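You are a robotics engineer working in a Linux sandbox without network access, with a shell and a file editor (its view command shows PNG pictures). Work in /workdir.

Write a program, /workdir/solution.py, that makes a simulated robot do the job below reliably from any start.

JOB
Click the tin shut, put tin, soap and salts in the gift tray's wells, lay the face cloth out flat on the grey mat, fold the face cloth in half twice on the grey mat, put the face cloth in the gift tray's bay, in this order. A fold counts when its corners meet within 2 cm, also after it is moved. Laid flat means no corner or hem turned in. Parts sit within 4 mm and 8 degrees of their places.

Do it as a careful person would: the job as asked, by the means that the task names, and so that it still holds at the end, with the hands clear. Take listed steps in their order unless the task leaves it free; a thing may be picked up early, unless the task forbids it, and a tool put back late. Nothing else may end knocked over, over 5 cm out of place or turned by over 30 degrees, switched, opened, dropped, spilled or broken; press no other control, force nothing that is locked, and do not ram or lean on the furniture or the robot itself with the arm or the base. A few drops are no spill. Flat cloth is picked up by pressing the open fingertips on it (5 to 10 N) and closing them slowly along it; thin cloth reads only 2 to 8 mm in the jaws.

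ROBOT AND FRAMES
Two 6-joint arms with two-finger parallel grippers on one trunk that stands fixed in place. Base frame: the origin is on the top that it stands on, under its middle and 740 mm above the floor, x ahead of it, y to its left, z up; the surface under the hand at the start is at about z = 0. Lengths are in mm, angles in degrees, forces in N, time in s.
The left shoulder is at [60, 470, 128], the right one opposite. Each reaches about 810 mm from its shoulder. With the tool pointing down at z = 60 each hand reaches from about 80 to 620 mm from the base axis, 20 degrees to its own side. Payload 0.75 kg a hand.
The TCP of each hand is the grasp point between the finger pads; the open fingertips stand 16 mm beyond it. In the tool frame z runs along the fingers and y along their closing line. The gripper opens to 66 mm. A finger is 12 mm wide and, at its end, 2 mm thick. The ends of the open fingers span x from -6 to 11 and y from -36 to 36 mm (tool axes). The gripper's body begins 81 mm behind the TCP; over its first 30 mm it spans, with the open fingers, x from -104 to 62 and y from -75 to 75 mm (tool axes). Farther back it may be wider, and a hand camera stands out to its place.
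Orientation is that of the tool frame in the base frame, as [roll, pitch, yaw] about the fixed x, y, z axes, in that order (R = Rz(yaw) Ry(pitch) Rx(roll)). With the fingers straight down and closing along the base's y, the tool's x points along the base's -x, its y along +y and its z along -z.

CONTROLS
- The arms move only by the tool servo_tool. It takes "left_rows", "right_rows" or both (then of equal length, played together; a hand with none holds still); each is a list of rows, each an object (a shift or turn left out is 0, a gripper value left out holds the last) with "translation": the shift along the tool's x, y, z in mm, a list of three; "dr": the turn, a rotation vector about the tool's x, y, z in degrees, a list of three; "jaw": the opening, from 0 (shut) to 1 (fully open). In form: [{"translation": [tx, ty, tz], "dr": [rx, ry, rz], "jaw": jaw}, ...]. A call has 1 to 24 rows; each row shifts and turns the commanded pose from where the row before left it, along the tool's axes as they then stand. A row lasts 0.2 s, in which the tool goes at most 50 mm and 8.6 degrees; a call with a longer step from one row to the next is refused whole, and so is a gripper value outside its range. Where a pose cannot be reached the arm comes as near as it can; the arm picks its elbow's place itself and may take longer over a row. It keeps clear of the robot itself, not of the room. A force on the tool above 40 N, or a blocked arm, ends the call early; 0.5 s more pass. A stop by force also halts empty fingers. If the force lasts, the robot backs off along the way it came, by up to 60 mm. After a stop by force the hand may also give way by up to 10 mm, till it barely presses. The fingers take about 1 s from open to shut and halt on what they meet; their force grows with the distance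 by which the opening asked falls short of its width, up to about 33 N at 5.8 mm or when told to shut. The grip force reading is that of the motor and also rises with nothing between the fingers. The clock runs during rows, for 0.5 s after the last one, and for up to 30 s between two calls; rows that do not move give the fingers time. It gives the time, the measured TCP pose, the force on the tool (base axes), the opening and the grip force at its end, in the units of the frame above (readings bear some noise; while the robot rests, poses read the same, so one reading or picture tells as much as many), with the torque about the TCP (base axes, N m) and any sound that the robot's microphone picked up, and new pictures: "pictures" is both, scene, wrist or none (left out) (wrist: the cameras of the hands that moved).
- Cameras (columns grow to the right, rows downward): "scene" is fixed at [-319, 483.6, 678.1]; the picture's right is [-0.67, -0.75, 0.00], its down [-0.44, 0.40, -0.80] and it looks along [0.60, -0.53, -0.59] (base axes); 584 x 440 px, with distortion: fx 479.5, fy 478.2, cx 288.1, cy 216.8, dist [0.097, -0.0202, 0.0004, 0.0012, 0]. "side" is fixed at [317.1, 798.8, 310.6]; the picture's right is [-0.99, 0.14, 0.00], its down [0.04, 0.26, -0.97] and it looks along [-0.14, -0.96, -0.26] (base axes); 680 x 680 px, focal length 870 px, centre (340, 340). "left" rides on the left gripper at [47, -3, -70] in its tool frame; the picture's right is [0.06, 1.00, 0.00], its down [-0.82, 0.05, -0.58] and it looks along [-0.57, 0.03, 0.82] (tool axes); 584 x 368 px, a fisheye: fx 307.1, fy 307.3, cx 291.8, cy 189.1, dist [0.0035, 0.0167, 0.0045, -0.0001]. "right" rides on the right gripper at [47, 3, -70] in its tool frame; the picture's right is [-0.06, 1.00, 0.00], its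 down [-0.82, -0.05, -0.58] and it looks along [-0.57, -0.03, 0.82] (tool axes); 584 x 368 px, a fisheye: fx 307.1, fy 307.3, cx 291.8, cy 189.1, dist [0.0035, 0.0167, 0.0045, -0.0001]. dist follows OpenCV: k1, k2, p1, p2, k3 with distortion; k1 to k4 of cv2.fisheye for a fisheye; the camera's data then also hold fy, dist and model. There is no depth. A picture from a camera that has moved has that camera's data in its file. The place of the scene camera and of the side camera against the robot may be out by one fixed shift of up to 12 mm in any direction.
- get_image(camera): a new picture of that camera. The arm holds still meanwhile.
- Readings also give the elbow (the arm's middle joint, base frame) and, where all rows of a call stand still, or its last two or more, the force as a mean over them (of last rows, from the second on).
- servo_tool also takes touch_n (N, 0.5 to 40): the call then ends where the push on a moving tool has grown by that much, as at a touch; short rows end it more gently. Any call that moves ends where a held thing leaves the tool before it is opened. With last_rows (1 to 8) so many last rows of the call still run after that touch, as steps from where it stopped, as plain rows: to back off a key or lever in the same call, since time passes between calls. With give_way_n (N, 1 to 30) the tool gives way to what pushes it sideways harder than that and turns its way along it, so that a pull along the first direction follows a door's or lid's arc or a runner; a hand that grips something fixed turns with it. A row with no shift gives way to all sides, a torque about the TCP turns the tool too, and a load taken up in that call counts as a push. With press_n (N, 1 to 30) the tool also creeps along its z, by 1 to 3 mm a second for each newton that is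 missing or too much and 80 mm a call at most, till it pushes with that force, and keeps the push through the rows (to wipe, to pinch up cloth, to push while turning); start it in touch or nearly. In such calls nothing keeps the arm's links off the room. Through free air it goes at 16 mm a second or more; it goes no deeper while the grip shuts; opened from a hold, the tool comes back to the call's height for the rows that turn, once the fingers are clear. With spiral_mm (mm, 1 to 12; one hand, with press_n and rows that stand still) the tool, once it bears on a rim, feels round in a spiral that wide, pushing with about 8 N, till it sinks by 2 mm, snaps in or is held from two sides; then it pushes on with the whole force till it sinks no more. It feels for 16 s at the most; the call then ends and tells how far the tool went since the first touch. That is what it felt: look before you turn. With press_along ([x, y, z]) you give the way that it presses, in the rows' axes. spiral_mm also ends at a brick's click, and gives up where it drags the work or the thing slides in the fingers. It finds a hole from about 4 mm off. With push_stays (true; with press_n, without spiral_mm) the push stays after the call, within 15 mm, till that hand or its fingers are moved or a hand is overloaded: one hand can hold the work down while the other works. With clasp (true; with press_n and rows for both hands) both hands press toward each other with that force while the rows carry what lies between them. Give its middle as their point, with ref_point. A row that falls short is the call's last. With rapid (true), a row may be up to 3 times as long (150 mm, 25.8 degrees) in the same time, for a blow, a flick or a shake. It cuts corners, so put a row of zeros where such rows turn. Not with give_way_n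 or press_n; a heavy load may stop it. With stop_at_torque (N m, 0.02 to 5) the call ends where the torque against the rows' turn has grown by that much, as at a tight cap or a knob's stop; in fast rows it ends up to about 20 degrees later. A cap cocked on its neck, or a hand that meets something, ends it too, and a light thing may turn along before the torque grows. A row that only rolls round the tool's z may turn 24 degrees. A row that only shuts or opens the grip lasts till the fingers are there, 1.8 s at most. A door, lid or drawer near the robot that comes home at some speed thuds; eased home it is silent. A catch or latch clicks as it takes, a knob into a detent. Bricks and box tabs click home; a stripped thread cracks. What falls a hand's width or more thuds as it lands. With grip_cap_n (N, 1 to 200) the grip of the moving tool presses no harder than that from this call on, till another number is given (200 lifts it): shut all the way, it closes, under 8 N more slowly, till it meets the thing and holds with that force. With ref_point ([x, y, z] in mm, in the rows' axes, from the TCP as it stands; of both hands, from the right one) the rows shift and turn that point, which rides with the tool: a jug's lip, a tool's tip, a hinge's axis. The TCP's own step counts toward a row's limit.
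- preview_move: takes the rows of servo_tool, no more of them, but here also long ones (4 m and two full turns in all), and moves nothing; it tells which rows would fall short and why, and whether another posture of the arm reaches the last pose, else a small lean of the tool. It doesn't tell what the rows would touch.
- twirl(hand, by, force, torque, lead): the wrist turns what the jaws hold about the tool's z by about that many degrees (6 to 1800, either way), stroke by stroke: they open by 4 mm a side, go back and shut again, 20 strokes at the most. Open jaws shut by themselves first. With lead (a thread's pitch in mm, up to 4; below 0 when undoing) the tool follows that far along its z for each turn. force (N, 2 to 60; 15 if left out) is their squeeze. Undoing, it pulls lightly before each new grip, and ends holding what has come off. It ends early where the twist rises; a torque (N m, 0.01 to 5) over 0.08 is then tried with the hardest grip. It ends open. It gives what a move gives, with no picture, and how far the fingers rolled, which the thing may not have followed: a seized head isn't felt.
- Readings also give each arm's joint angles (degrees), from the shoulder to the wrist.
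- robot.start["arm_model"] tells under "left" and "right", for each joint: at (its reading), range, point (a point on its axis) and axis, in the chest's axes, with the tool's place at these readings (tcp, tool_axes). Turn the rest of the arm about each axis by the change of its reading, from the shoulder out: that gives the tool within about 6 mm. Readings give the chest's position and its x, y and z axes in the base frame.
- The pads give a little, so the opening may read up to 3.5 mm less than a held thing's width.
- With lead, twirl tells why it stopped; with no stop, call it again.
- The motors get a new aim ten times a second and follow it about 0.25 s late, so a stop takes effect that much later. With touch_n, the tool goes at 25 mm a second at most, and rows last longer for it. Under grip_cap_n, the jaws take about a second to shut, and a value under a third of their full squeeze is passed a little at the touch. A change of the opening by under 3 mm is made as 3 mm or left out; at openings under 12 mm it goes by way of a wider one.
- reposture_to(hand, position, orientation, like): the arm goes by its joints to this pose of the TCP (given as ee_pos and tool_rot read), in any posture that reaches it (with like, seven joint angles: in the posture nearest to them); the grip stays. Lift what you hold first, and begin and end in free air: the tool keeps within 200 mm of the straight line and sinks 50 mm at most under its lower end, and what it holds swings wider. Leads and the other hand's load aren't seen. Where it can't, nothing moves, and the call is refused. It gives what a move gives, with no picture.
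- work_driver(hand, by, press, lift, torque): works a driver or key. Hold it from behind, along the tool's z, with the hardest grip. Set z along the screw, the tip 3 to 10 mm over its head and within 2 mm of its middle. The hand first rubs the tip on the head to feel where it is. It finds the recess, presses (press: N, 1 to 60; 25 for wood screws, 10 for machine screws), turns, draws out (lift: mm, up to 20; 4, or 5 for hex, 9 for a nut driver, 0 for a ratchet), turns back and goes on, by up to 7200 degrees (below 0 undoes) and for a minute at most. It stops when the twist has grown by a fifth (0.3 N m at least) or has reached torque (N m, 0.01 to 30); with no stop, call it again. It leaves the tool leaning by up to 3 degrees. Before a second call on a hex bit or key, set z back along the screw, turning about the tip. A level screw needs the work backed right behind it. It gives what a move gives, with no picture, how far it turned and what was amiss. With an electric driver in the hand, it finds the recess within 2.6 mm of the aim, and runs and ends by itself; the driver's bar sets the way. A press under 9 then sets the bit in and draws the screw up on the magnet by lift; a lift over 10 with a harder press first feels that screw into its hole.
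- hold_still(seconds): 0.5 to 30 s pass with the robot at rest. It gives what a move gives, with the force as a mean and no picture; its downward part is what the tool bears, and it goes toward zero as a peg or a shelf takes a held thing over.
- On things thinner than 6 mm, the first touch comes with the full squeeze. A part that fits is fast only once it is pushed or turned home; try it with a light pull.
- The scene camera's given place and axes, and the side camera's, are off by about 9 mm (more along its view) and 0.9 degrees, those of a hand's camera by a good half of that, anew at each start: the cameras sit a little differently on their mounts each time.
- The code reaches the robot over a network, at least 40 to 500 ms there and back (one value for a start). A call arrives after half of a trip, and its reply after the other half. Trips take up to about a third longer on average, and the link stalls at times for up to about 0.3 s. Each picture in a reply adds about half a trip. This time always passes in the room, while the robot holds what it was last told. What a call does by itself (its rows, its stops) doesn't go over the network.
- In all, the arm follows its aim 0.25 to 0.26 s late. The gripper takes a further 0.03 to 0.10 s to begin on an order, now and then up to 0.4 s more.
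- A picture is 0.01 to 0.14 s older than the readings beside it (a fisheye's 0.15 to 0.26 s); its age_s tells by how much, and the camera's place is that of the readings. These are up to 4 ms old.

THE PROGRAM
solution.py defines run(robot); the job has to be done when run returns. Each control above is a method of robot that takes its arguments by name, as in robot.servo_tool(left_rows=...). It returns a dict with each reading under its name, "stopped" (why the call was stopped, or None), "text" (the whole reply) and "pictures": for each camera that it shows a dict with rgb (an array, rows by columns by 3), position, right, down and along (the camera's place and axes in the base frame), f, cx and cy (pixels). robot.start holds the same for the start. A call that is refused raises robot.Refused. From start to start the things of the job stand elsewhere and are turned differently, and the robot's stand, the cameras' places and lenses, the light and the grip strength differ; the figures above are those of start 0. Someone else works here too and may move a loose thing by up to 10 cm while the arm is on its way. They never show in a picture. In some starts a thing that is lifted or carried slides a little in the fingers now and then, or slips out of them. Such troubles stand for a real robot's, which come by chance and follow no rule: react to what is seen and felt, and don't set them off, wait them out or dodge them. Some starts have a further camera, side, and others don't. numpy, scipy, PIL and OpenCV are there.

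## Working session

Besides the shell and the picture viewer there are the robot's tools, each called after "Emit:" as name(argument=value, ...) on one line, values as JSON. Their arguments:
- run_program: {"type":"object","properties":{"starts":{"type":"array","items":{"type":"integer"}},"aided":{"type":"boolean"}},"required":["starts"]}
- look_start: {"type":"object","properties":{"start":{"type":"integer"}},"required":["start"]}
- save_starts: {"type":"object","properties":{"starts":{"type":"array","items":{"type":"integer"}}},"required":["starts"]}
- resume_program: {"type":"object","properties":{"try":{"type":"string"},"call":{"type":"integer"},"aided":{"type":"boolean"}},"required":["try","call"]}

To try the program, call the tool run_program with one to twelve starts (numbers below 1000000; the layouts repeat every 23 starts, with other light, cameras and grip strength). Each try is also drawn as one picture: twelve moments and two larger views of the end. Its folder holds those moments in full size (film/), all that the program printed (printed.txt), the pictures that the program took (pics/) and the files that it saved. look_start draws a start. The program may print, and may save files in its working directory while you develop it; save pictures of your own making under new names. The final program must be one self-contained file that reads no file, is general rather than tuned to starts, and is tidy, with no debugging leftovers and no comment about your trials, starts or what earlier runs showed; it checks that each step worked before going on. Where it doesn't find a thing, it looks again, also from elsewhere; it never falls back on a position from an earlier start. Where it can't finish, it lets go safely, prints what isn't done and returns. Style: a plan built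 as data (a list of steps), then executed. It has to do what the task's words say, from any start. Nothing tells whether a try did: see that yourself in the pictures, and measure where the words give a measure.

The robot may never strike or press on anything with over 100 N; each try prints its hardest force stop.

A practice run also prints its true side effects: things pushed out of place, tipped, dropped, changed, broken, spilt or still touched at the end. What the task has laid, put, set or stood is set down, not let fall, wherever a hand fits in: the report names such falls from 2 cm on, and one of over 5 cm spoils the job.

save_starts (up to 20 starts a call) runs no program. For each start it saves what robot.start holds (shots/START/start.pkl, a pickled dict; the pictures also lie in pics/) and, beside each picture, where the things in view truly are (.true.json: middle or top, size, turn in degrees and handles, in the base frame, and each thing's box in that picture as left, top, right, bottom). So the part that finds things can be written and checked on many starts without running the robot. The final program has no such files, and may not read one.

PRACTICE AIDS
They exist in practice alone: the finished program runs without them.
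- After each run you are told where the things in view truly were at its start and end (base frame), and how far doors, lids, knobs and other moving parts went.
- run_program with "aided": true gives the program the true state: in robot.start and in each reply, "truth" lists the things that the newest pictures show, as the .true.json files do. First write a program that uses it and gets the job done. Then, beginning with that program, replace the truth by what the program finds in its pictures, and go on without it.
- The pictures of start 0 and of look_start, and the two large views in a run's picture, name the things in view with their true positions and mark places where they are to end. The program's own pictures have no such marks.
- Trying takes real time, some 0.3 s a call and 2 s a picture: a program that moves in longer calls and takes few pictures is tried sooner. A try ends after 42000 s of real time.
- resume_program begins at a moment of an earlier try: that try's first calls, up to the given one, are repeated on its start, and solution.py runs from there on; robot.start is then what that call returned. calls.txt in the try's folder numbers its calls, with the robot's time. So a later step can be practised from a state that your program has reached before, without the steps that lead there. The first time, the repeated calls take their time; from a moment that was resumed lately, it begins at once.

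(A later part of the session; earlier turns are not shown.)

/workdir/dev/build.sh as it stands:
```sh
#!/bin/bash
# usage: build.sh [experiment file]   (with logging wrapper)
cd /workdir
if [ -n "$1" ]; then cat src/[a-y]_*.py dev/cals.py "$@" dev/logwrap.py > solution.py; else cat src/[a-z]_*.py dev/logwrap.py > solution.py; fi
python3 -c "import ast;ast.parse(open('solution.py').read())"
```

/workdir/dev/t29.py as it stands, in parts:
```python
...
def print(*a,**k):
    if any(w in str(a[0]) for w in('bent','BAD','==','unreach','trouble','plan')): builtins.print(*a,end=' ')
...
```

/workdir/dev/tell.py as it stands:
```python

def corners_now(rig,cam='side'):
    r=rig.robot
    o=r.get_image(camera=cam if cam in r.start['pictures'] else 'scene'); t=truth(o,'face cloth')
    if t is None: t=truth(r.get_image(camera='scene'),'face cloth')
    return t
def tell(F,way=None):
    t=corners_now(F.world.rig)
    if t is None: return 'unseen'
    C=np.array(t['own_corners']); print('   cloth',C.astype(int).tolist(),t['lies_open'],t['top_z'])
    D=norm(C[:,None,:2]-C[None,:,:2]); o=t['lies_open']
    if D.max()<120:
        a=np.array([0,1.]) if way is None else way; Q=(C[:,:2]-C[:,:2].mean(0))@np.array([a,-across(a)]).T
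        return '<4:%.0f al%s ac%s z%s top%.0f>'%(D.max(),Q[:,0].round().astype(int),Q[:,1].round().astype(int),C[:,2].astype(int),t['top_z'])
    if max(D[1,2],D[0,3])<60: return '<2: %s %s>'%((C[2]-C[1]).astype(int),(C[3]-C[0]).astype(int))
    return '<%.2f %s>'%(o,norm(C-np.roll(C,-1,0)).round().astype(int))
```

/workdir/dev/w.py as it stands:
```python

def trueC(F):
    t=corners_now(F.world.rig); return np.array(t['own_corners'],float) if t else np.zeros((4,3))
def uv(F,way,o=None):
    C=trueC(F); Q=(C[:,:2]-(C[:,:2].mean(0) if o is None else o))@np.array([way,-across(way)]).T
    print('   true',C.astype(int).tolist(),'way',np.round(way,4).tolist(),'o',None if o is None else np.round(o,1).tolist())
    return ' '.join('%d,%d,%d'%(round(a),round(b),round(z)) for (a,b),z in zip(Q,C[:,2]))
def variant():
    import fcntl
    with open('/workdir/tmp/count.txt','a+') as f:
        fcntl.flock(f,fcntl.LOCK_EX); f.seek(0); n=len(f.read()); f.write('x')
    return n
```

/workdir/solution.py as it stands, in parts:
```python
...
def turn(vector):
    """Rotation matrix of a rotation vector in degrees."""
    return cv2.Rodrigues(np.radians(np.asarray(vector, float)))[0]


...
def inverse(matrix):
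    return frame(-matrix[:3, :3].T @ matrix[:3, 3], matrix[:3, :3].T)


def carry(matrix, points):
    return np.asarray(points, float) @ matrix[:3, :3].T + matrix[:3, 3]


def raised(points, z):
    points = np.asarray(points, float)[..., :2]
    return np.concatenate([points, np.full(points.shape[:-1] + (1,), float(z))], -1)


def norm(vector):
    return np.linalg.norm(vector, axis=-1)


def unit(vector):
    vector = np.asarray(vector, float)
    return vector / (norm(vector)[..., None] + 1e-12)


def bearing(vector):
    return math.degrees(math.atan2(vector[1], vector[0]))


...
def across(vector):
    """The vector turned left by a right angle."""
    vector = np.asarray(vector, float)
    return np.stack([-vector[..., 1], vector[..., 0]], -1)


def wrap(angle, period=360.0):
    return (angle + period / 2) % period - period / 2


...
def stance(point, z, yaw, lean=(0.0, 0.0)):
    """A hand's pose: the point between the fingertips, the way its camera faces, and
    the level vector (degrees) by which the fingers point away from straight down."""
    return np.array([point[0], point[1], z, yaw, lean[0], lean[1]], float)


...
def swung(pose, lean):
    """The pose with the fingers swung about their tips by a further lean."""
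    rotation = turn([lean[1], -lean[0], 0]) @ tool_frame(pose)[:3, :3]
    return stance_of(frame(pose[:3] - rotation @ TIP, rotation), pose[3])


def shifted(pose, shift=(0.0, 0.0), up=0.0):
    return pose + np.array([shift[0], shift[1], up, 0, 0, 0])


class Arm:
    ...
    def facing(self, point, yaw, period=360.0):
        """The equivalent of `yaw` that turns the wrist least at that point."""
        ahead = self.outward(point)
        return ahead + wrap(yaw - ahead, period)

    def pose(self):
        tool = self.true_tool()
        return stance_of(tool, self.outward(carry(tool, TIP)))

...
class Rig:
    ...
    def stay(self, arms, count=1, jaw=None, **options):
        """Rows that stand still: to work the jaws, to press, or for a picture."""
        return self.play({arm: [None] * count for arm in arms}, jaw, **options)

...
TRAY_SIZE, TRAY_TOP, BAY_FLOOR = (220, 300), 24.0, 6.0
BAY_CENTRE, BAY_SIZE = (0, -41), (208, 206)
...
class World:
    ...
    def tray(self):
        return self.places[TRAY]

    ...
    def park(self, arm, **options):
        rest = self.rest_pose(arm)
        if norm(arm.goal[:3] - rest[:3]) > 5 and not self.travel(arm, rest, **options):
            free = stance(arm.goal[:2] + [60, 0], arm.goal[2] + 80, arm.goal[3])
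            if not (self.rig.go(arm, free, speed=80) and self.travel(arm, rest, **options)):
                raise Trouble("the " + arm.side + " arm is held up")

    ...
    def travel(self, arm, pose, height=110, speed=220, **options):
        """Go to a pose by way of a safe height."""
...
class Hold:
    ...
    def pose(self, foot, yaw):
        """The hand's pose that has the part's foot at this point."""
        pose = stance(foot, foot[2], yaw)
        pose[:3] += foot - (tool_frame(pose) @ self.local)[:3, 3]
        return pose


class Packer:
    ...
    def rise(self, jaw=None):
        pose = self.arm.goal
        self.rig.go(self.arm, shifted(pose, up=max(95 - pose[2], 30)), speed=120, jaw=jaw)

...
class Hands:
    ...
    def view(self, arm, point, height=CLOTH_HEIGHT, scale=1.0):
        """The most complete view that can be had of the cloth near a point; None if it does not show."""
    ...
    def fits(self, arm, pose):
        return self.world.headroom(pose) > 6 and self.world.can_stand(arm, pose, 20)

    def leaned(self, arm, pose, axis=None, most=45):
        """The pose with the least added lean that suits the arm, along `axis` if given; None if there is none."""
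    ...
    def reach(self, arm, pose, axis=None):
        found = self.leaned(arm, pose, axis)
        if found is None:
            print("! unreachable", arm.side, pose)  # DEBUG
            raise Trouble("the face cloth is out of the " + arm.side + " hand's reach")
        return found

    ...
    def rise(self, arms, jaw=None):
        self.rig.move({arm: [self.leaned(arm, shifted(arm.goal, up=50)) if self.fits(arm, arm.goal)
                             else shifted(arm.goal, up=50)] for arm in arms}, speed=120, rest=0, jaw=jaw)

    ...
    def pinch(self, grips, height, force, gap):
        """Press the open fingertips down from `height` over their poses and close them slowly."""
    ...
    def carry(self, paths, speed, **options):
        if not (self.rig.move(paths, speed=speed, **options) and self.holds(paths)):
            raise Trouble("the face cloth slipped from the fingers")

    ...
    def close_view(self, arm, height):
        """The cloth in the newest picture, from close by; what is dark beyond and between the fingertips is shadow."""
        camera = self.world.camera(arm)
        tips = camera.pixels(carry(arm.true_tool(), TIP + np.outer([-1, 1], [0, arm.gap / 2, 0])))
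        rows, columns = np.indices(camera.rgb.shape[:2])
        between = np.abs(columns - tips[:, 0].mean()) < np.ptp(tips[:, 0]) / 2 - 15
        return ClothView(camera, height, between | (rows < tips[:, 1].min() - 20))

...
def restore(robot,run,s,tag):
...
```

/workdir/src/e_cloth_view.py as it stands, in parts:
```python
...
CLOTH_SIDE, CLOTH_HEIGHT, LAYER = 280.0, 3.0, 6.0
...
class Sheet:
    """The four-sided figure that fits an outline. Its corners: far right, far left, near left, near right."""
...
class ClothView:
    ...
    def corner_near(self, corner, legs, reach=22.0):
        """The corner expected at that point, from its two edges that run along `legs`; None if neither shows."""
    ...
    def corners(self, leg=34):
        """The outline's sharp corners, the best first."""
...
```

```bash
cd /workdir; cat src/b_rig.py src/d_world.py
```

```text
# ---------------------------------------------------------------- motion

class Rig:
    """Both arms, moved along paths of true poses."""

    def __init__(self, robot):
        self.robot = robot
        self.left, self.right = Arm("left", robot.start), Arm("right", robot.start)
        self.reply = robot.start
        self.snaps = 0

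    def call(self, name, **arguments):
        self.reply = getattr(self.robot, name)(**arguments)
        for arm in (self.left, self.right):
            arm.update(self.reply)
        self.snaps += any("snap" in line or "click" in line
                          for line in self.reply["text"].splitlines() if line.startswith("heard"))
        return self.reply

    def move(self, paths, speed=160.0, rest=1, jaw=None, **options):
        """Play `paths` (arm: list of poses, of equal length) together; True if not stopped."""
        tracks = {arm: [] for arm in paths}
        last = {arm: arm.goal for arm in paths}
        for poses in zip(*paths.values()):
            steps = [pose - last[arm] for arm, pose in zip(paths, poses)]
            count = max(1, *(math.ceil(max(norm(step[:3]) / (0.2 * speed), norm(step[3:]) / 7.0) - 1e-6)
                             for step in steps))
            for arm, step in zip(paths, steps):
                tracks[arm] += [last[arm] + step * (k + 1) / count for k in range(count)]
                last[arm] = tracks[arm][-1]
        return self.play({arm: track + track[-1:] * rest for arm, track in tracks.items()}, jaw, **options)

    def go(self, arm, *poses, **options):
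        return self.move({arm: poses}, **options)

    def lower(self, arm, pose, heights, **options):
        """Come down on a pose by steps; each step mends what the joints' friction left of the last."""
        return all(self.go(arm, shifted(pose, up=height), speed=60, **options) for height in heights)

    def stay(self, arms, count=1, jaw=None, **options):
        """Rows that stand still: to work the jaws, to press, or for a picture."""
        return self.play({arm: [None] * count for arm in arms}, jaw, **options)

    def play(self, tracks, jaw=None, pictures=None, **options):
        length = len(next(iter(tracks.values())))
        for first in range(0, length, 24):
            arguments = dict(options)
            if pictures and first + 24 >= length:
                arguments["pictures"] = pictures
            for arm, track in tracks.items():
                gaps = jaw.get(arm) if isinstance(jaw, dict) else jaw
                gaps = list(gaps) if np.ndim(gaps) else [gaps]
                gaps = (gaps + gaps[-1:] * length)[first:first + 24]
                arguments[arm.side + "_rows"] = self.rows(arm, track[first:first + 24], gaps)
            reply = self.call("servo_tool", **arguments)
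            stopped = reply["stopped"] or ("out of reach" in reply["text"]
                                           and any(norm((arm.pose() - arm.goal)[:3]) > 15 for arm in tracks))
            if stopped or "press_n" in options:
                for arm in tracks:
                    arm.goal = arm.pose()
            if stopped:
                return False
        return True

    @staticmethod
    def rows(arm, track, gaps):
        """Rows that take the arm through true poses (None stands still), leading each joint by its lag."""
        joints, _ = arm.solve(arm.read, arm.joints)
        joints = joints - 0.4 * np.clip(joints - arm.aimed, -0.2, 0.2)
        rows, command = [], arm.tool(joints + arm.drift * JOINT_LAG)
        for pose, gap in zip(track, gaps):
            shift = spin = np.zeros(3)
            if pose is not None:
                wanted = arm.solve(tool_frame(pose), joints + arm.offsets)[0] - arm.offsets
                arm.drift = np.clip(arm.drift + (wanted - joints) / 0.12, -1, 1)
                joints, arm.aimed, arm.goal = wanted, wanted, pose
                step = inverse(command) @ arm.tool(joints + arm.drift * JOINT_LAG)
                shift, spin = (part * min(1.0, most / (norm(part) + 1e-9))
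                               for part, most in ((step[:3, 3], 49.5), (turn_of(step[:3, :3]), 8.5)))
                command = command @ nudge(np.r_[shift, spin])
            rows.append({"translation": shift.tolist(), "dr": spin.tolist()})
            if gap is not None:
                rows[-1]["jaw"] = float(np.clip(gap / FULL_GAP, 0, 1))
        return rows


# ---------------------------------------------------------------- looking and calibrating

HAND_POINTS = np.array([[x, y, z] for x, y, z in (
    (3, -36, 12), (3, 36, 12), (3, -50, -45), (3, 50, -45), (25, -75, -85), (25, 75, -85), (-25, -75, -85),
    (-25, 75, -85), (62, 0, -85), (-104, -25, -95), (-104, 25, -95), (-104, 0, -140), (0, 0, -140), (0, 0, -200))])


def room_for_hand(pose, bases):
    """How far a hand at this pose stays from the mast and the arms' bases."""
    points = carry(tool_frame(pose), HAND_POINTS)
    mast = norm(points[:, :2] + np.outer(np.maximum(points[:, 2] - 80, 0), [0.3, 0]))
    room = (mast - np.interp(points[:, 2], [60, 75, 95, 110], [50, 35, 35, 24])).min()
    for base in bases:
        room = min(room, (norm(points[:, :2] - base) - np.where(points[:, 2] < 25, 112, 78)).min())
    return room


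def room_between(first, second):
    """How far two hands at these poses stay from each other."""
    way = unit(first[:2] - second[:2])
    near, far = (carry(tool_frame(pose), HAND_POINTS)[:, :2] @ way for pose in (second, first))
    return far.min() - near.max()


class Sighting:
    """A shape seen by a hand's camera, with the arm's readings at that moment."""

    def __init__(self, arm, thing, fit, play):
        self.arm, self.thing, self.local = arm, thing, fit.local
        self.joints, self.read = arm.joints, arm.read
        spread = 0.36 * np.linalg.inv(fit.information + np.diag([1e-3] * 3 + [1e-2] * 3))
        spread += np.diag(np.repeat(play, 3) ** 2)
        self.whiten = np.linalg.cholesky(np.linalg.inv(spread)).T


class World:
    """Where tray and mat are, and the arms' calibration against them."""

    def __init__(self, rig):
        self.rig = rig
        self.arms = (rig.left, rig.right)
        self.places = {}
        self.sightings = []

    @property
    def tray(self):
        return self.places[TRAY]

    @property
    def mat(self):
        return self.places[MAT]

    def can_stand(self, arm, pose, room=15):
        return room_for_hand(pose, [other.base for other in self.arms]) > room and arm.reaches(pose)

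    def headroom(self, pose):
        """How far the hand's body stays above the tray and the filled wells."""
        points = carry(inverse(self.tray) @ tool_frame(pose), HAND_POINTS[2:])
        tops = np.where(outside_box(points, (0, 0), TRAY_SIZE) < 12, TRAY_TOP, 0.0)
        tops[outside_box(points, (0, TIN_WELL[1]), (186, 60)) < 18] = 68
        return (points[:, 2] - tops).min()

    def rest_pose(self, arm):
        """Out of the other arm's way, high over the table."""
        point = arm.base + [210, -0.1 * arm.base[1]]
        return stance(point, 220, arm.outward(point))

    def park(self, arm, **options):
        rest = self.rest_pose(arm)
        if norm(arm.goal[:3] - rest[:3]) > 5 and not self.travel(arm, rest, **options):
            free = stance(arm.goal[:2] + [60, 0], arm.goal[2] + 80, arm.goal[3])
            if not (self.rig.go(arm, free, speed=80) and self.travel(arm, rest, **options)):
                raise Trouble("the " + arm.side + " arm is held up")

    def within_reach(self, arm, pose):
        """The pose, drawn at its height toward the arm's rest as far as it must be."""
        way = (self.rest_pose(arm) - pose) * [1, 1, 0, 1, 1, 1]
        return next((pose + way * share for share in np.arange(0, 1, 0.04) if arm.reaches(pose + way * share)), pose)

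    def travel(self, arm, pose, height=110, speed=220, **options):
        """Go to a pose by way of a safe height."""
        path = []
        if norm(pose[:2] - arm.goal[:2]) > 30:
            first, last = (shifted(end, up=max(height - end[2], 0)) for end in (arm.goal, pose))
            count = math.ceil(max(norm((last - first)[:3]) / 88, norm((last - first)[3:]) / 21))
            shares = np.linspace(0, 1, count + 1)[int(arm.goal[2] >= height):count + int(pose[2] < height)]
            path = [self.within_reach(arm, first + (last - first) * share) for share in shares]
        return self.rig.go(arm, *path, pose, speed=speed, **options)

    def vantage(self, arm, target, distance, twist, tilt, aim):
        """A pose near the wished one whose camera sees `target` at the angle `aim` from the fingers' line."""
        wishes = sorted(((abs(more) / 30 + abs(lean) / 8 + (1 - near) * 14, more, lean, near)
                         for more in range(-150, 151, 30) for lean in (-16, -8, 0, 8, 16, 32, 48)
                         for near in (1.0, 0.9, 0.8)))
        for _, more, lean, near in wishes:
            yaw = arm.outward(target) + twist + more
            pose = stance((0, 0), 0, yaw, heading(yaw) * (tilt + lean))
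            tool = tool_frame(pose)
            sight = tool[:3, :3] @ turn([0, -aim, 0])[:, 2]
            pose[:3] += raised(target, 0) - sight * distance * near - carry(tool, arm.mount[:3, 3])
            if pose[2] > 100 and abs(tilt + lean) < 40 and self.can_stand(arm, pose, 40):
                return pose
        return None

    def camera(self, arm):
        """The arm's newest picture, placed by the calibration."""
        if arm.side not in self.rig.reply["pictures"]:
            self.rig.stay([arm], 2, pictures="wrist")
        camera = Camera(self.rig.reply["pictures"][arm.side])
        camera.place = arm.true_tool() @ arm.mount
        return camera

    def look(self, arm, target, distance, twist, tilt, aim=30):
        """A picture of the target by that arm's camera, or None if it cannot get there."""
        pose = self.vantage(arm, target, distance, twist, tilt, aim)
        if pose is None:
            return None
        other = self.arms[arm is self.arms[0]]
        if norm(other.goal[:2] - pose[:2]) < 330:
            self.park(other)
        self.travel(arm, pose, rest=2, jaw=FULL_GAP, pictures="wrist")
        return self.camera(arm)

    def clear_for(self, thing, camera):
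        """The pixels in which nothing known hides the thing's edges."""
        clear = clear_mask(camera.rgb) & ~ndimage.binary_dilation(cloth_mask(camera.rgb), iterations=4)
        if thing is MAT and TRAY in self.places:
            clear &= ~box_mask(camera, self.tray, TRAY_SIZE, TRAY_TOP, 15)
        return clear

    def level(self, place):
        return flat_frame(place[0, 3], place[1, 3], bearing(place[:, 0]))

    def discover(self, arm, thing, spots, part):
        """Search the table for a thing, from one spot after another."""
        for spot, twist in spots:
            for _ in range(2):
                camera = self.look(arm, spot, 430, twist, -28)
                if camera is None:
                    break
                fit = thing.find(camera, self.clear_for(thing, camera))
                if thing.trusts(fit, part):
                    self.places[thing] = self.level(camera.place @ fit.local)
                    self.note(arm, thing, fit)
                    return True
                if not thing.trusts(fit, 0.2):
                    break
                spot = (camera.place @ fit.local)[:2, 3]
        return False

    def note(self, arm, thing, fit):
        self.sightings.append(Sighting(arm, thing, fit, (0.1, 0.05) if thing is None else (0.7, 0.15)))
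        self.adjust()

    def sight(self, arm, thing, camera):
        """Add the picture's view of a thing that is already known to the calibration."""
        clear = self.clear_for(thing, camera)
        fit = max((thing.fit(camera, self.places[thing], reach, clear) for reach in (8, 24)),
                  key=lambda fit: fit.agreed)
        if thing.trusts(fit, 0.25) and norm((camera.place @ fit.local - self.places[thing])[:3, 3]) < 45:
            self.note(arm, thing, fit)
            return True
        return False

    def follow_tray(self, camera, hidden=False, search=False):
        """Update the tray's place from a picture; False if the picture does not bear it out."""
        clear = clear_mask(camera.rgb) & ~ndimage.binary_dilation(cloth_mask(camera.rgb) | hidden, iterations=4)
        fits = [TRAY.fit(camera, self.tray, reach, clear, True) for reach in (8, 24)]
        if search and max(fit.share for fit in fits) < 0.5:
            fits += [TRAY.fit(camera, place, 12, clear, True) for place in TRAY.search(camera, clear)]
        for fit in sorted(fits, key=lambda fit: -fit.agreed * fit.share):
            place = self.level(camera.place @ fit.local)
            share, agreed = (0.3, 25) if norm((place - self.tray)[:2, 3]) < 8 else (0.5, 70)
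            print("   tray", fit.agreed, "%.2f" % fit.share, (inverse(self.tray) @ place)[:2, 3])  # DEBUG
            if fit.share > share and fit.agreed > agreed:
                self.places[TRAY] = place
                return True
        return False

    def sight_fingers(self, arm, camera):
        """Tie the camera to the fingertips that it sees."""
        fit = finger_edges(arm.gap).fit(camera, camera.place @ inverse(arm.mount), 8, np.ones(camera.rgb.shape[:2]))
        if fit.share > 0.8:
            self.note(arm, None, fit)

    def adjust(self):
        """Fit joint offsets, camera mounts and the things' places to all sightings."""
        things = list(self.places)
        priors = np.tile([1.0, 0.7, 0.7, 2.5, 2.5, 2.5, 5, 5, 5, 0.5, 0.5, 0.5], 2)

        def unpack(values):
            arms = {arm: (part[:6], arm.given_mount @ nudge(part[6:]))
                    for arm, part in zip(self.arms, values[:24].reshape(2, 12))}
            places = {thing: self.places[thing] @ flat_frame(*part)
                      for thing, part in zip(things, values[24:].reshape(-1, 3))}
            return arms, places

        def misses(values):
            arms, places = unpack(values)
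            rows = [values[:24] / priors]
            for seen in self.sightings:
                offsets, mount = arms[seen.arm]
                expected = inverse(mount)
                if seen.thing is not None:
                    expected = expected @ inverse(seen.arm.correction(seen.joints, offsets) @ seen.read)
                    expected = expected @ places[seen.thing]
                miss = expected @ inverse(seen.local)
                rows.append(seen.whiten @ np.r_[miss[:3, 3], turn_of(miss[:3, :3])])
            return np.concatenate(rows)

        mounts = [inverse(arm.given_mount) @ arm.mount for arm in self.arms]
        values = [np.r_[arm.offsets, mount[:3, 3], turn_of(mount[:3, :3])] for arm, mount in zip(self.arms, mounts)]
        solved = least_squares(misses, np.concatenate(values + [np.zeros(3 * len(things))]),
                               loss="soft_l1", f_scale=2.0, max_nfev=12, ftol=1e-3)
        arms, self.places = unpack(solved.x)
        for arm, (offsets, mount) in arms.items():
            before = arm.pose()
            arm.offsets, arm.mount = offsets, mount
            arm.goal = arm.goal + arm.pose() - before
        print("   adjust", len(self.sightings), "chi %.2f" % np.abs(solved.fun).mean(), np.abs(solved.fun).max().round(1), solved.x[:24], self.tray[:2, 3])  # DEBUG

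    def survey(self):
        """Find tray and mat, and calibrate each arm on several views of them."""
        left, right = self.arms
        self.rig.move({arm: [self.rest_pose(arm)] for arm in self.arms}, speed=220, jaw=FULL_GAP)
        if not self.discover(left, TRAY, [((260, 170), 90), ((260, 20), 150), ((200, 280), -150), ((400, 170), 150),
                                          ((150, 120), 150)], 0.45):
            raise Trouble("the gift tray was not found")
        for distance, twist, tilt in ((350, 150, -25), (260, 60, -5), (240, -30, 0), (330, -130, -15)):
            camera = self.look(left, self.tray[:2, 3], distance, twist, tilt)
            if camera is not None and self.sight(left, TRAY, camera) and tilt >= -5:
                camera.place = left.true_tool() @ left.mount
                self.sight_fingers(left, camera)
        if not self.discover(right, MAT, [((190, -170), -150), ((190, -170), 150), ((300, -250), -150),
                                          ((250, -50), -150), ((250, -350), 150)], 0.5):
            raise Trouble("the grey mat was not found")
        between = (self.tray[:2, 3] + self.mat[:2, 3]) / 2
        for arm, target, distance, twist, tilt in (
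                (right, self.mat[:2, 3], 370, -60, -20), (right, between, 350, 0, 10),
                (right, self.mat[:2, 3], 400, 60, -20), (right, self.mat[:2, 3], 310, 150, -5),
                (left, between, 380, -150, -35), (left, self.mat[:2, 3], 370, 0, 12)):
            camera = self.look(arm, target, distance, twist, tilt)
            for thing in (MAT, TRAY) if camera is not None else ():
                self.sight(arm, thing, camera)
                camera.place = arm.true_tool() @ arm.mount
            if camera is not None and arm is right and tilt >= -5:
                self.sight_fingers(arm, camera)
```

```bash
cd /workdir; cat > dev/e22.py <<'E'

def pack3(F,kind,inset,depth,swing,force=6,press=0,gap=66):
    hands,arm,W=F.hands,F.left,F.world
    sq=Sheet(F.view.outline); fr,fl,nl,nr=sq.corners; legs=unit(sq.corners[[1,3]]-nl)
    along,inward={'b':(legs[0],legs[1]),'d':(legs[1],legs[0]),'x':(across(unit(legs.sum(0))),unit(legs.sum(0)))}[kind]
    if kind!='x': inward=across(along)*np.sign(across(along)@inward)
    g=nl+along*inset+inward*(depth-gap/2); diag=unit(legs.sum(0))
    grip=None
    for lean in range(0,40,4):
        for yaw in (bearing(along)+180,bearing(along)):
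            for s in (1,-1):
                p=swung(stance(g,0,arm.facing(g,yaw),along*s*lean),inward*swing)
                if grip is None and hands.fits(arm,p) and hands.fits(arm,shifted(p,up=60)): grip=p
    print('! grip',grip.round())
    W.park(F.right); W.travel(arm,shifted(grip,up=60),jaw=gap,rest=2,pictures='wrist')
    seen=hands.close_view(arm,LAYER).corner_near(nl,legs*60); print('! stack',None if seen is None else (seen-nl).round(1),uv(F,diag,nl))
    if seen is not None: grip=shifted(grip,seen-nl)
    hands.pinch({arm:grip},14,force,gap); z=arm.pose()[2]
    print('!  took',arm.gap,(arm.pose()-grip)[:3].round(),uv(F,diag,nl),tell(F))
    off=sq.middle-inward*(gap/2-4)-g; hanging=165; paths=[]; tray=W.tray
    for q in range(4):
        spin=wrap(bearing(tray[:,0])+45+90*q-bearing(diag)); R=turn([0,0,spin])[:2,:2]; d=R@diag
        end=carry(tray,raised(BAY_CENTRE,0))[:2]-R@off
        end=stance(end,BAY_FLOOR+z+2,arm.facing(end,grip[3]+spin),R@grip[4:])
        path=[hands.leaned(arm,shifted(end,d*hanging*run,hanging*rise),most=21) for run,rise in((1,1.35),(1,1),(0.9,0.75),(0.6,0.45),(0.3,0.2),(0.1,0.06),(0,0))]
        if all(p is not None for p in path): paths.append((abs(path[0][3]-arm.goal[3])+6*norm(np.array(path)[:,4:]-end[4:]).max(),path,d))
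    _,path,d=min(paths,key=lambda p:p[0])
    hands.carry({arm:[hands.reach(arm,shifted(grip,diag*run,rise)) for run,rise in((3,45),(25,110),(70,180),(90,225))]},90)
    print('!  hang',arm.gap,tell(F))
    W.travel(arm,path[0],height=225,speed=120)
    hands.carry({arm:path[1:]},90)
    print('!  laid',arm.gap,tell(F))
    hands.rig.stay([arm],5,jaw=gap)
    print('!  open',tell(F))
    hands.rise([arm])
    print('!  bay',uv(F,d),tell(F),carry(inverse(W.tray),trueC(F))[:,:2].mean(0).round())
    hands.view(arm,carry(W.tray,raised(BAY_CENTRE,0))[:2],BAY_FLOOR+3*LAYER,0.6)
def run(robot):
    n=variant(); v=dict(VAR[n]); F=restore(robot,42,v.pop('S'),'9'); print('! V',VAR[n],tell(F))
    try: pack3(F,**v)
    except Trouble as e: print('! trouble',e)
ECHO=900
VAR=[dict(S=53,kind='b',inset=30,depth=52,swing=13),dict(S=53,kind='d',inset=32,depth=52,swing=13),dict(S=53,kind='x',inset=0,depth=58,swing=13)]
E
: > tmp/count.txt; dev/build.sh dev/tell.py dev/w.py dev/snap.py dev/e22.py; python3 -c "import ast;ast.parse(open('solution.py').read())"; cat src/e_cloth_view.py
```

```text
# ---------------------------------------------------------------- the cloth in pictures

CLOTH_SIDE, CLOTH_HEIGHT, LAYER = 280.0, 3.0, 6.0


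def fit_line(points):
    """A point on the best line, its direction (first point to last) and the points' scatter."""
    middle = points.mean(0)
    _, spread, axes = np.linalg.svd(points - middle, full_matrices=False)
    return middle, axes[0] * np.sign(axes[0] @ (points[-1] - points[0])), spread[1] / math.sqrt(len(points))


def meeting(point_a, way_a, point_b, way_b):
    return point_a + way_a * ((point_b - point_a) @ across(way_b)) / (way_a @ across(way_b) + 1e-9)


class Corner:
    """A corner of the cloth's outline; `flaw` is small for a true corner that lies flat."""

    def __init__(self, point, inward, angle, flaw):
        self.point, self.inward, self.angle, self.flaw = point, inward, angle, flaw

    def inside(self, depth):
        return self.point + depth * heading(self.inward)


def outside_polygon(points, polygon):
    """How far each point lies outside a polygon; below 0 inside it."""
    polygon = np.asarray(polygon, np.float32)
    return np.array([-cv2.pointPolygonTest(polygon, (float(x), float(y)), True) for x, y in points])


class Sheet:
    """The four-sided figure that fits an outline. Its corners: far right, far left, near left, near right."""

    def __init__(self, outline):
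        corners = cv2.boxPoints(cv2.minAreaRect(outline.astype(np.float32))).astype(float)
        corners = np.array(sorted(corners, key=lambda corner: (bearing(corner - corners.mean(0)) + 90) % 360))
        for reach in (16, 6, 4):
            lines = [self.edge(outline, a, b, reach) for a, b in zip(corners, np.roll(corners, -1, 0))]
            corners = np.array([meeting(*lines[k - 1], *lines[k]) for k in range(4)])
        self.corners, self.middle = corners, corners.mean(0)
        self.sides = norm(np.roll(corners, -1, 0) - corners)
        self.ahead = unit(corners[0] + corners[1] - corners[2] - corners[3])
        self.size = np.array([self.sides[1::2].mean(), self.sides[::2].mean()])
        self.misfit = max(np.abs(outside_polygon(outline, corners)).max(), outside_polygon(corners, outline).max() - 2)

    @staticmethod
    def edge(outline, start, end, reach):
        way = unit(end - start)
        share = (outline - start) @ way / norm(end - start)
        near = (np.abs((outline - start) @ across(way)) < reach) & (np.abs(share - 0.5) < 0.44)
        return fit_line(outline[near][np.argsort(share[near])])[:2] if near.sum() > 12 else (start, way)

    def corner(self, index):
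        return Corner(self.corners[index], bearing(self.middle - self.corners[index]), 90.0, 0.0)


class ClothView:
    """The cloth's outline on the table, anticlockwise in steps of 2 mm, from one picture."""

    STEP = 2.0

    def __init__(self, camera, z=CLOTH_HEIGHT, surely=False):
        self.camera, self.clear = camera, clear_mask(camera.rgb, 3, surely)
        self.outline, self.open = np.zeros((0, 2)), np.zeros(0, bool)
        labels, count = ndimage.label(cloth_mask(camera.rgb))
        patches = []
        for label in np.flatnonzero(np.bincount(labels.ravel())[1:] > 300) + 1:
            middle = camera.on_plane(np.argwhere(labels == label).mean(0)[::-1], z)
            if -120 < middle[0] < 620 and abs(middle[1]) < 750:
                patches.append(labels == label)
        self.mask = ndimage.binary_fill_holes(max(patches, key=np.sum)) if patches else None
        if patches:
            self.trace(z)

    def trace(self, z):
        fine = cv2.resize(cv2.GaussianBlur(self.mask.astype(np.float32), (0, 0), 0.6), None, fx=3, fy=3)
        contours, _ = cv2.findContours((fine > 0.5).astype(np.uint8), cv2.RETR_EXTERNAL, cv2.CHAIN_APPROX_NONE)
        pixels = ndimage.gaussian_filter1d((max(contours, key=len)[:, 0] - 1) / 3, 2, axis=0, mode="wrap")
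        points = self.camera.on_plane(pixels, z)[:, :2]
        free = sample(self.clear.astype(np.uint8), pixels, 0) > 0
        if cv2.contourArea(points.astype(np.float32), True) < 0:
            points, free = points[::-1], free[::-1]
        along = np.r_[0, np.cumsum(np.minimum(norm(np.diff(points, axis=0)), 10))]
        marks = np.arange(0, along[-1], self.STEP)
        self.outline = np.stack([np.interp(marks, along, values) for values in points.T], -1)
        self.open = np.interp(marks, along, free) > 0.99

    @property
    def whole(self):
        return len(self.open) > 0 and self.open.mean() > 0.99

    @property
    def area(self):
        return cv2.contourArea(self.outline.astype(np.float32)) if len(self.outline) else 0.0

    @property
    def middle(self):
        moments = cv2.moments(self.outline.astype(np.float32))
        return np.array([moments["m10"], moments["m01"]]) / moments["m00"]

    def front(self, way, depth):
        """The point `depth` inside the outline, straight that way from its middle."""
        ray = self.middle + np.outer(np.arange(0, 260, 2.0), way)
        return ray[max(np.flatnonzero(outside_polygon(ray, self.outline) < -depth), default=0)]

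    def edge_offset(self, start, end, outward, reach):
        """How far outward of the line from start to end the cloth's edge lies; None if it does not show."""
        if not len(self.outline):
            return None
        share = (self.outline - start) @ (end - start) / norm(end - start) ** 2
        normal = across(unit(end - start))
        offsets = (self.outline - start) @ normal * np.sign(normal @ outward)
        facing = -across(unit(np.roll(self.outline, -2, 0) - np.roll(self.outline, 2, 0))) @ outward
        offsets = offsets[self.open & (share > 0) & (share < 1) & (np.abs(offsets) < reach) & (facing > 0.9)]
        return float(np.median(offsets)) if len(offsets) > 6 else None

    def corner_near(self, corner, legs, reach=22.0):
        """The corner expected at that point, from its two edges that run along `legs`; None if neither shows."""
        for span in (reach, 7.0):
            offsets = [self.edge_offset(corner + unit(leg) * 4, corner + leg, -unit(other), span)
                       for leg, other in (legs, legs[::-1])]
            corner = corner - sum(unit(other) * (offset or 0.0) for offset, other in zip(offsets, legs[::-1]))
        print("   corner", offsets)  # DEBUG
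        return None if offsets == [None, None] else corner

    def full_square(self):
        """The corners of the square that the cloth would cover if it lay open."""
        best = (-1.0, None)
        for angle in range(90):
            axes = np.array([heading(angle), heading(angle + 90)])
            local = self.outline @ axes.T
            ends = np.array([np.percentile(local, 2, 0) + CLOTH_SIDE / 2, np.percentile(local, 98, 0) - CLOTH_SIDE / 2])
            for x, y in np.ndindex(2, 2):
                centre = np.array([ends[x, 0], ends[y, 1]])
                score = np.exp(-(outside_box(local, centre, (CLOTH_SIDE, CLOTH_SIDE)) / 4) ** 2).sum()
                if score > best[0]:
                    best = (score, box_corners(centre, (CLOTH_SIDE, CLOTH_SIDE)) @ axes)
        return best[1]

    def corners(self, leg=34):
        """The outline's sharp corners, the best first."""
        count, far, near = len(self.outline), round(leg / self.STEP), 3
        if count < 4 * far:
            return []
        before, after = (unit(np.roll(self.outline, shift, 0) - self.outline) for shift in (7, -7))
        bend = np.where((across(after) * before).sum(1) > 0, (before * after).sum(1), -1)
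        found = []
        for index in np.flatnonzero((bend > -0.62) & (bend == ndimage.maximum_filter1d(bend, 13, mode="wrap"))):
            legs = [(index + way * np.arange(near, far + 1)) % count for way in (-1, 1)]
            if not self.open[(index + np.arange(-10, 11)) % count].all():
                continue
            legs = [leg[np.logical_and.accumulate(self.open[leg])] for leg in legs]
            (point_a, way_a, scatter_a), (point_b, way_b, scatter_b) = (fit_line(self.outline[leg]) for leg in legs)
            point = meeting(point_a, way_a, point_b, way_b)
            angle = math.degrees(math.acos(np.clip(way_a @ way_b, -1, 1)))
            flaw = abs(angle - 90) / 10 + scatter_a + scatter_b + norm(self.outline - point).min() / 2
            found.append(Corner(point, bearing(way_a + way_b), angle, flaw))
        return sorted(found, key=lambda corner: corner.flaw)
```

Emit:
resume_program(try="042_start53", call=164, aided=true)

```text
start 53: the program ran to its end; ended at 419 s after 25 calls; force stops 0; side effects: none; picture: runs/047_start53/film.png
truly, at the start (base frame, mm): scrub tin middle [304.0, 177.0, 23.0], turned -175.0 degrees; soap bar middle [198.0, 263.0, 20.0], turned 177.0 degrees; bath salt tube middle [204.0, 167.0, 37.0], turned -175.0 degrees; tin lid middle [294.0, 274.0, 12.0], turned -175.0 degrees; face cloth middle [316.0, -575.0, 21.0], its own corners [[284.0, -648.0, 5.0], [366.0, -592.0, 3.0], [358.0, -439.0, 3.0], [211.0, -613.0, 5.0]], 34% lying open; grey mat top [185.0, -210.0, 0.0], turned 90.0 degrees; gift tray's bay top [250.0, 226.0, 6.0], turned -175.0 degrees; gift tray middle [253.0, 185.0, 12.0], turned -175.0 degrees
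truly, at the end (base frame, mm): scrub tin middle [329.0, 86.0, 29.0], turned -179.0 degrees; soap bar middle [256.0, 78.0, 28.0], turned -175.0 degrees; bath salt tube middle [185.0, 74.0, 37.0], turned -176.0 degrees; tin lid middle [329.0, 86.0, 44.0], turned -175.0 degrees; face cloth middle [262.0, 215.0, 18.0], its own corners [[189.0, 270.0, 27.0], [189.0, 284.0, 17.0], [195.0, 276.0, 12.0], [192.0, 268.0, 9.0]], 27% lying open; grey mat top [185.0, -210.0, 0.0], turned 90.0 degrees; gift tray's bay top [250.0, 226.0, 6.0], turned -175.0 degrees; gift tray middle [253.0, 185.0, 12.0], turned -175.0 degrees; cotton bud pot middle [675.0, -480.0, 48.0], turned -75.0 degrees
wall 459 s | ! V {'S': 53, 'kind': 'b', 'inset': 30, 'depth': 52, 'swing': 13} <4:13 al[-6  5  3 -3] ac[ 5 -2  2 -6] z[21 16 10  5] top43> / ! grip [ 132.  -99.    0. -165.    3.  -13.] / ! stack [-6.7 -3.3] 20,8,21 9,2,16 13,2,10 9,11,5 / !  took 11.6 [ 0. -4. 12.] 23,11,42 17,6,39 23,7,19 19,12,16 <4:8 al[-3  4  0 -2] ac[ 1 -2  3 -3] z[42 39 19 16] top46> / !  hang 9.9 <4:11 al[ 2  6 -4 -4] ac[ 0 -2  2 -2] z[235 228 211 204] top235> / !  laid 8.2 <4:7 al[-4  3 -1  2] ac[-1  0  2 -2] z[56 52 33 26] top60> / !  open <4:13 al[-5  8  1 -4] ac[-2 -2  4  0] z[37 37 23 10] top43> / !  bay 1,5,27 -8,-6,17 2,-4,12 5,4,9 <4:16 al[-4 10  2 -6] ac[-2 -2  4  1] z[27 17 12  9] top43> [ 53. -91.]
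```

```bash
cd /workdir; python3 dev/t36.py 47:53 took,hang,laid,open,bay 5 0.8; cp tmp/m1.png tmp/m2.png; ls runs/047_start53/pics
```

```text
200_right.json
200_right.png
201_scene.json
201_scene.png
205_left.json
205_left.png
206_scene.json
206_scene.png
210_scene.json
210_scene.png
211_scene.json
211_scene.png
213_scene.json
213_scene.png
216_scene.json
216_scene.png
218_scene.json
218_scene.png
220_scene.json
220_scene.png
221_scene.json
221_scene.png
222_scene.json
222_scene.png
224_left.json
224_left.png
225_left.json
225_left.png
```

Emit:
resume_program(try="042_start53", call=164, aided=true)

```text
start 53: the program ran to its end; ended at 414 s after 24 calls; force stops 0; side effects: none; picture: runs/048_start53/film.png
truly, at the start (base frame, mm): scrub tin middle [304.0, 177.0, 23.0], turned -175.0 degrees; soap bar middle [198.0, 263.0, 20.0], turned 177.0 degrees; bath salt tube middle [204.0, 167.0, 37.0], turned -175.0 degrees; tin lid middle [294.0, 274.0, 12.0], turned -175.0 degrees; face cloth middle [316.0, -575.0, 21.0], its own corners [[284.0, -648.0, 5.0], [366.0, -592.0, 3.0], [358.0, -439.0, 3.0], [211.0, -613.0, 5.0]], 34% lying open; grey mat top [185.0, -210.0, 0.0], turned 90.0 degrees; gift tray's bay top [250.0, 226.0, 6.0], turned -175.0 degrees; gift tray middle [253.0, 185.0, 12.0], turned -175.0 degrees
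truly, at the end (base frame, mm): scrub tin middle [329.0, 86.0, 29.0], turned -179.0 degrees; soap bar middle [256.0, 78.0, 28.0], turned -175.0 degrees; bath salt tube middle [185.0, 74.0, 37.0], turned -176.0 degrees; tin lid middle [329.0, 86.0, 44.0], turned -175.0 degrees; face cloth middle [265.0, 223.0, 19.0], its own corners [[201.0, 285.0, 29.0], [195.0, 292.0, 15.0], [201.0, 290.0, 11.0], [210.0, 288.0, 9.0]], 26% lying open; grey mat top [185.0, -210.0, 0.0], turned 90.0 degrees; gift tray's bay top [250.0, 226.0, 6.0], turned -175.0 degrees; gift tray middle [253.0, 185.0, 12.0], turned -175.0 degrees; cotton bud pot middle [675.0, -480.0, 48.0], turned -75.0 degrees
wall 517 s | ! V {'S': 53, 'kind': 'd', 'inset': 32, 'depth': 52, 'swing': 13} <4:13 al[-6  5  3 -3] ac[ 5 -2  2 -6] z[21 16 10  5] top43> / ! grip [ 125. -115.    0.  -75.   15.   -4.] / ! stack [-2.7 -5.9] 20,8,21 9,2,16 13,2,10 9,11,5 / !  took 13.6 [ 8. -1. 10.] 34,3,50 19,7,26 22,4,14 26,13,8 <4:16 al[-1  3  4 -6] ac[10 -6 -2 -2] z[50 26 14  8] top50> / !  hang 9.5 <4:23 al[ 10   3   0 -12] ac[ 4 -6  3 -1] z[230 202 192 192] top245> / !  laid 9.5 <4:14 al[-4  5  5 -5] ac[ 6 -6  2 -2] z[64 38 26 20] top64> / !  open <4:16 al[-3  4  1 -1] ac[-1 -7 -1  8] z[29 15 11  9] top42> / !  bay 2,3,29 -7,2,15 -1,0,11 7,-5,9 <4:16 al[-4  3  1 -1] ac[-1 -7 -1  8] z[29 15 11  9] top42> [  42. -105.]
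```

Emit:
resume_program(try="042_start53", call=164, aided=true)

```text
start 53: the program ran to its end; ended at 419 s after 26 calls; force stops 0; side effects: none; picture: runs/049_start53/film.png
truly, at the start (base frame, mm): scrub tin middle [304.0, 177.0, 23.0], turned -175.0 degrees; soap bar middle [198.0, 263.0, 20.0], turned 177.0 degrees; bath salt tube middle [204.0, 167.0, 37.0], turned -175.0 degrees; tin lid middle [294.0, 274.0, 12.0], turned -175.0 degrees; face cloth middle [316.0, -575.0, 21.0], its own corners [[284.0, -648.0, 5.0], [366.0, -592.0, 3.0], [358.0, -439.0, 3.0], [211.0, -613.0, 5.0]], 34% lying open; grey mat top [185.0, -210.0, 0.0], turned 90.0 degrees; gift tray's bay top [250.0, 226.0, 6.0], turned -175.0 degrees; gift tray middle [253.0, 185.0, 12.0], turned -175.0 degrees
truly, at the end (base frame, mm): scrub tin middle [329.0, 86.0, 29.0], turned -179.0 degrees; soap bar middle [256.0, 78.0, 28.0], turned -175.0 degrees; bath salt tube middle [185.0, 74.0, 37.0], turned -176.0 degrees; tin lid middle [329.0, 86.0, 44.0], turned -175.0 degrees; face cloth middle [267.0, 226.0, 19.0], its own corners [[191.0, 275.0, 27.0], [191.0, 289.0, 17.0], [198.0, 286.0, 9.0], [200.0, 272.0, 9.0]], 27% lying open; grey mat top [185.0, -210.0, 0.0], turned 90.0 degrees; gift tray's bay top [250.0, 226.0, 6.0], turned -175.0 degrees; gift tray middle [253.0, 185.0, 12.0], turned -175.0 degrees; cotton bud pot middle [675.0, -480.0, 48.0], turned -75.0 degrees
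wall 517 s | ! V {'S': 53, 'kind': 'x', 'inset': 0, 'depth': 58, 'swing': 13} <4:13 al[-6  5  3 -3] ac[ 5 -2  2 -6] z[21 16 10  5] top43> / ! grip [ 120. -101.    0. -120.   11.   -6.] / ! stack [-3.9 -8. ] 20,8,21 9,2,16 13,2,10 9,11,5 / !  took 8.8 [ 11. -11.   9.] 41,16,45 40,5,23 41,6,17 42,14,15 <4:11 al[-5  5  4 -4] ac[-3  2  2 -1] z[45 23 17 15] top45> / !  hang 8.5 <4:12 al[ 3  5  0 -7] ac[-4  2  4  0] z[241 218 212 213] top241> / !  laid 8.2 <4:14 al[-6  5  3 -3] ac[-5  3  3 -1] z[59 39 31 29] top59> / !  open <4:15 al[-7  8  6 -6] ac[-4  0  2  2] z[41 31 23 12] top43> / !  bay 1,7,27 -9,-4,17 -1,-6,9 9,3,9 <4:19 al[-6  8  6 -8] ac[-4 -4  3  5] z[27 17  9  9] top43> [ 49. -97.]
```

```bash
cd /workdir; python3 dev/t36.py 47:53,48:53,49:53 took,hang,laid,open,bay 5 0.8; cp tmp/m1.png tmp/m2.png; python3 - <<'E'
import cv2,glob,numpy as np
ims=[]
for r in (47,48,49):
    f=sorted(glob.glob('/workdir/runs/%03d_start53/pics/*_left.png'%r))
    ims.append(np.hstack([cv2.imread(x) for x in (f[0],f[-2],f[-1])]))
cv2.imwrite('/workdir/tmp/m1.png',cv2.resize(np.vstack(ims),None,fx=.9,fy=.9))
E
```

```text
(no output)
```

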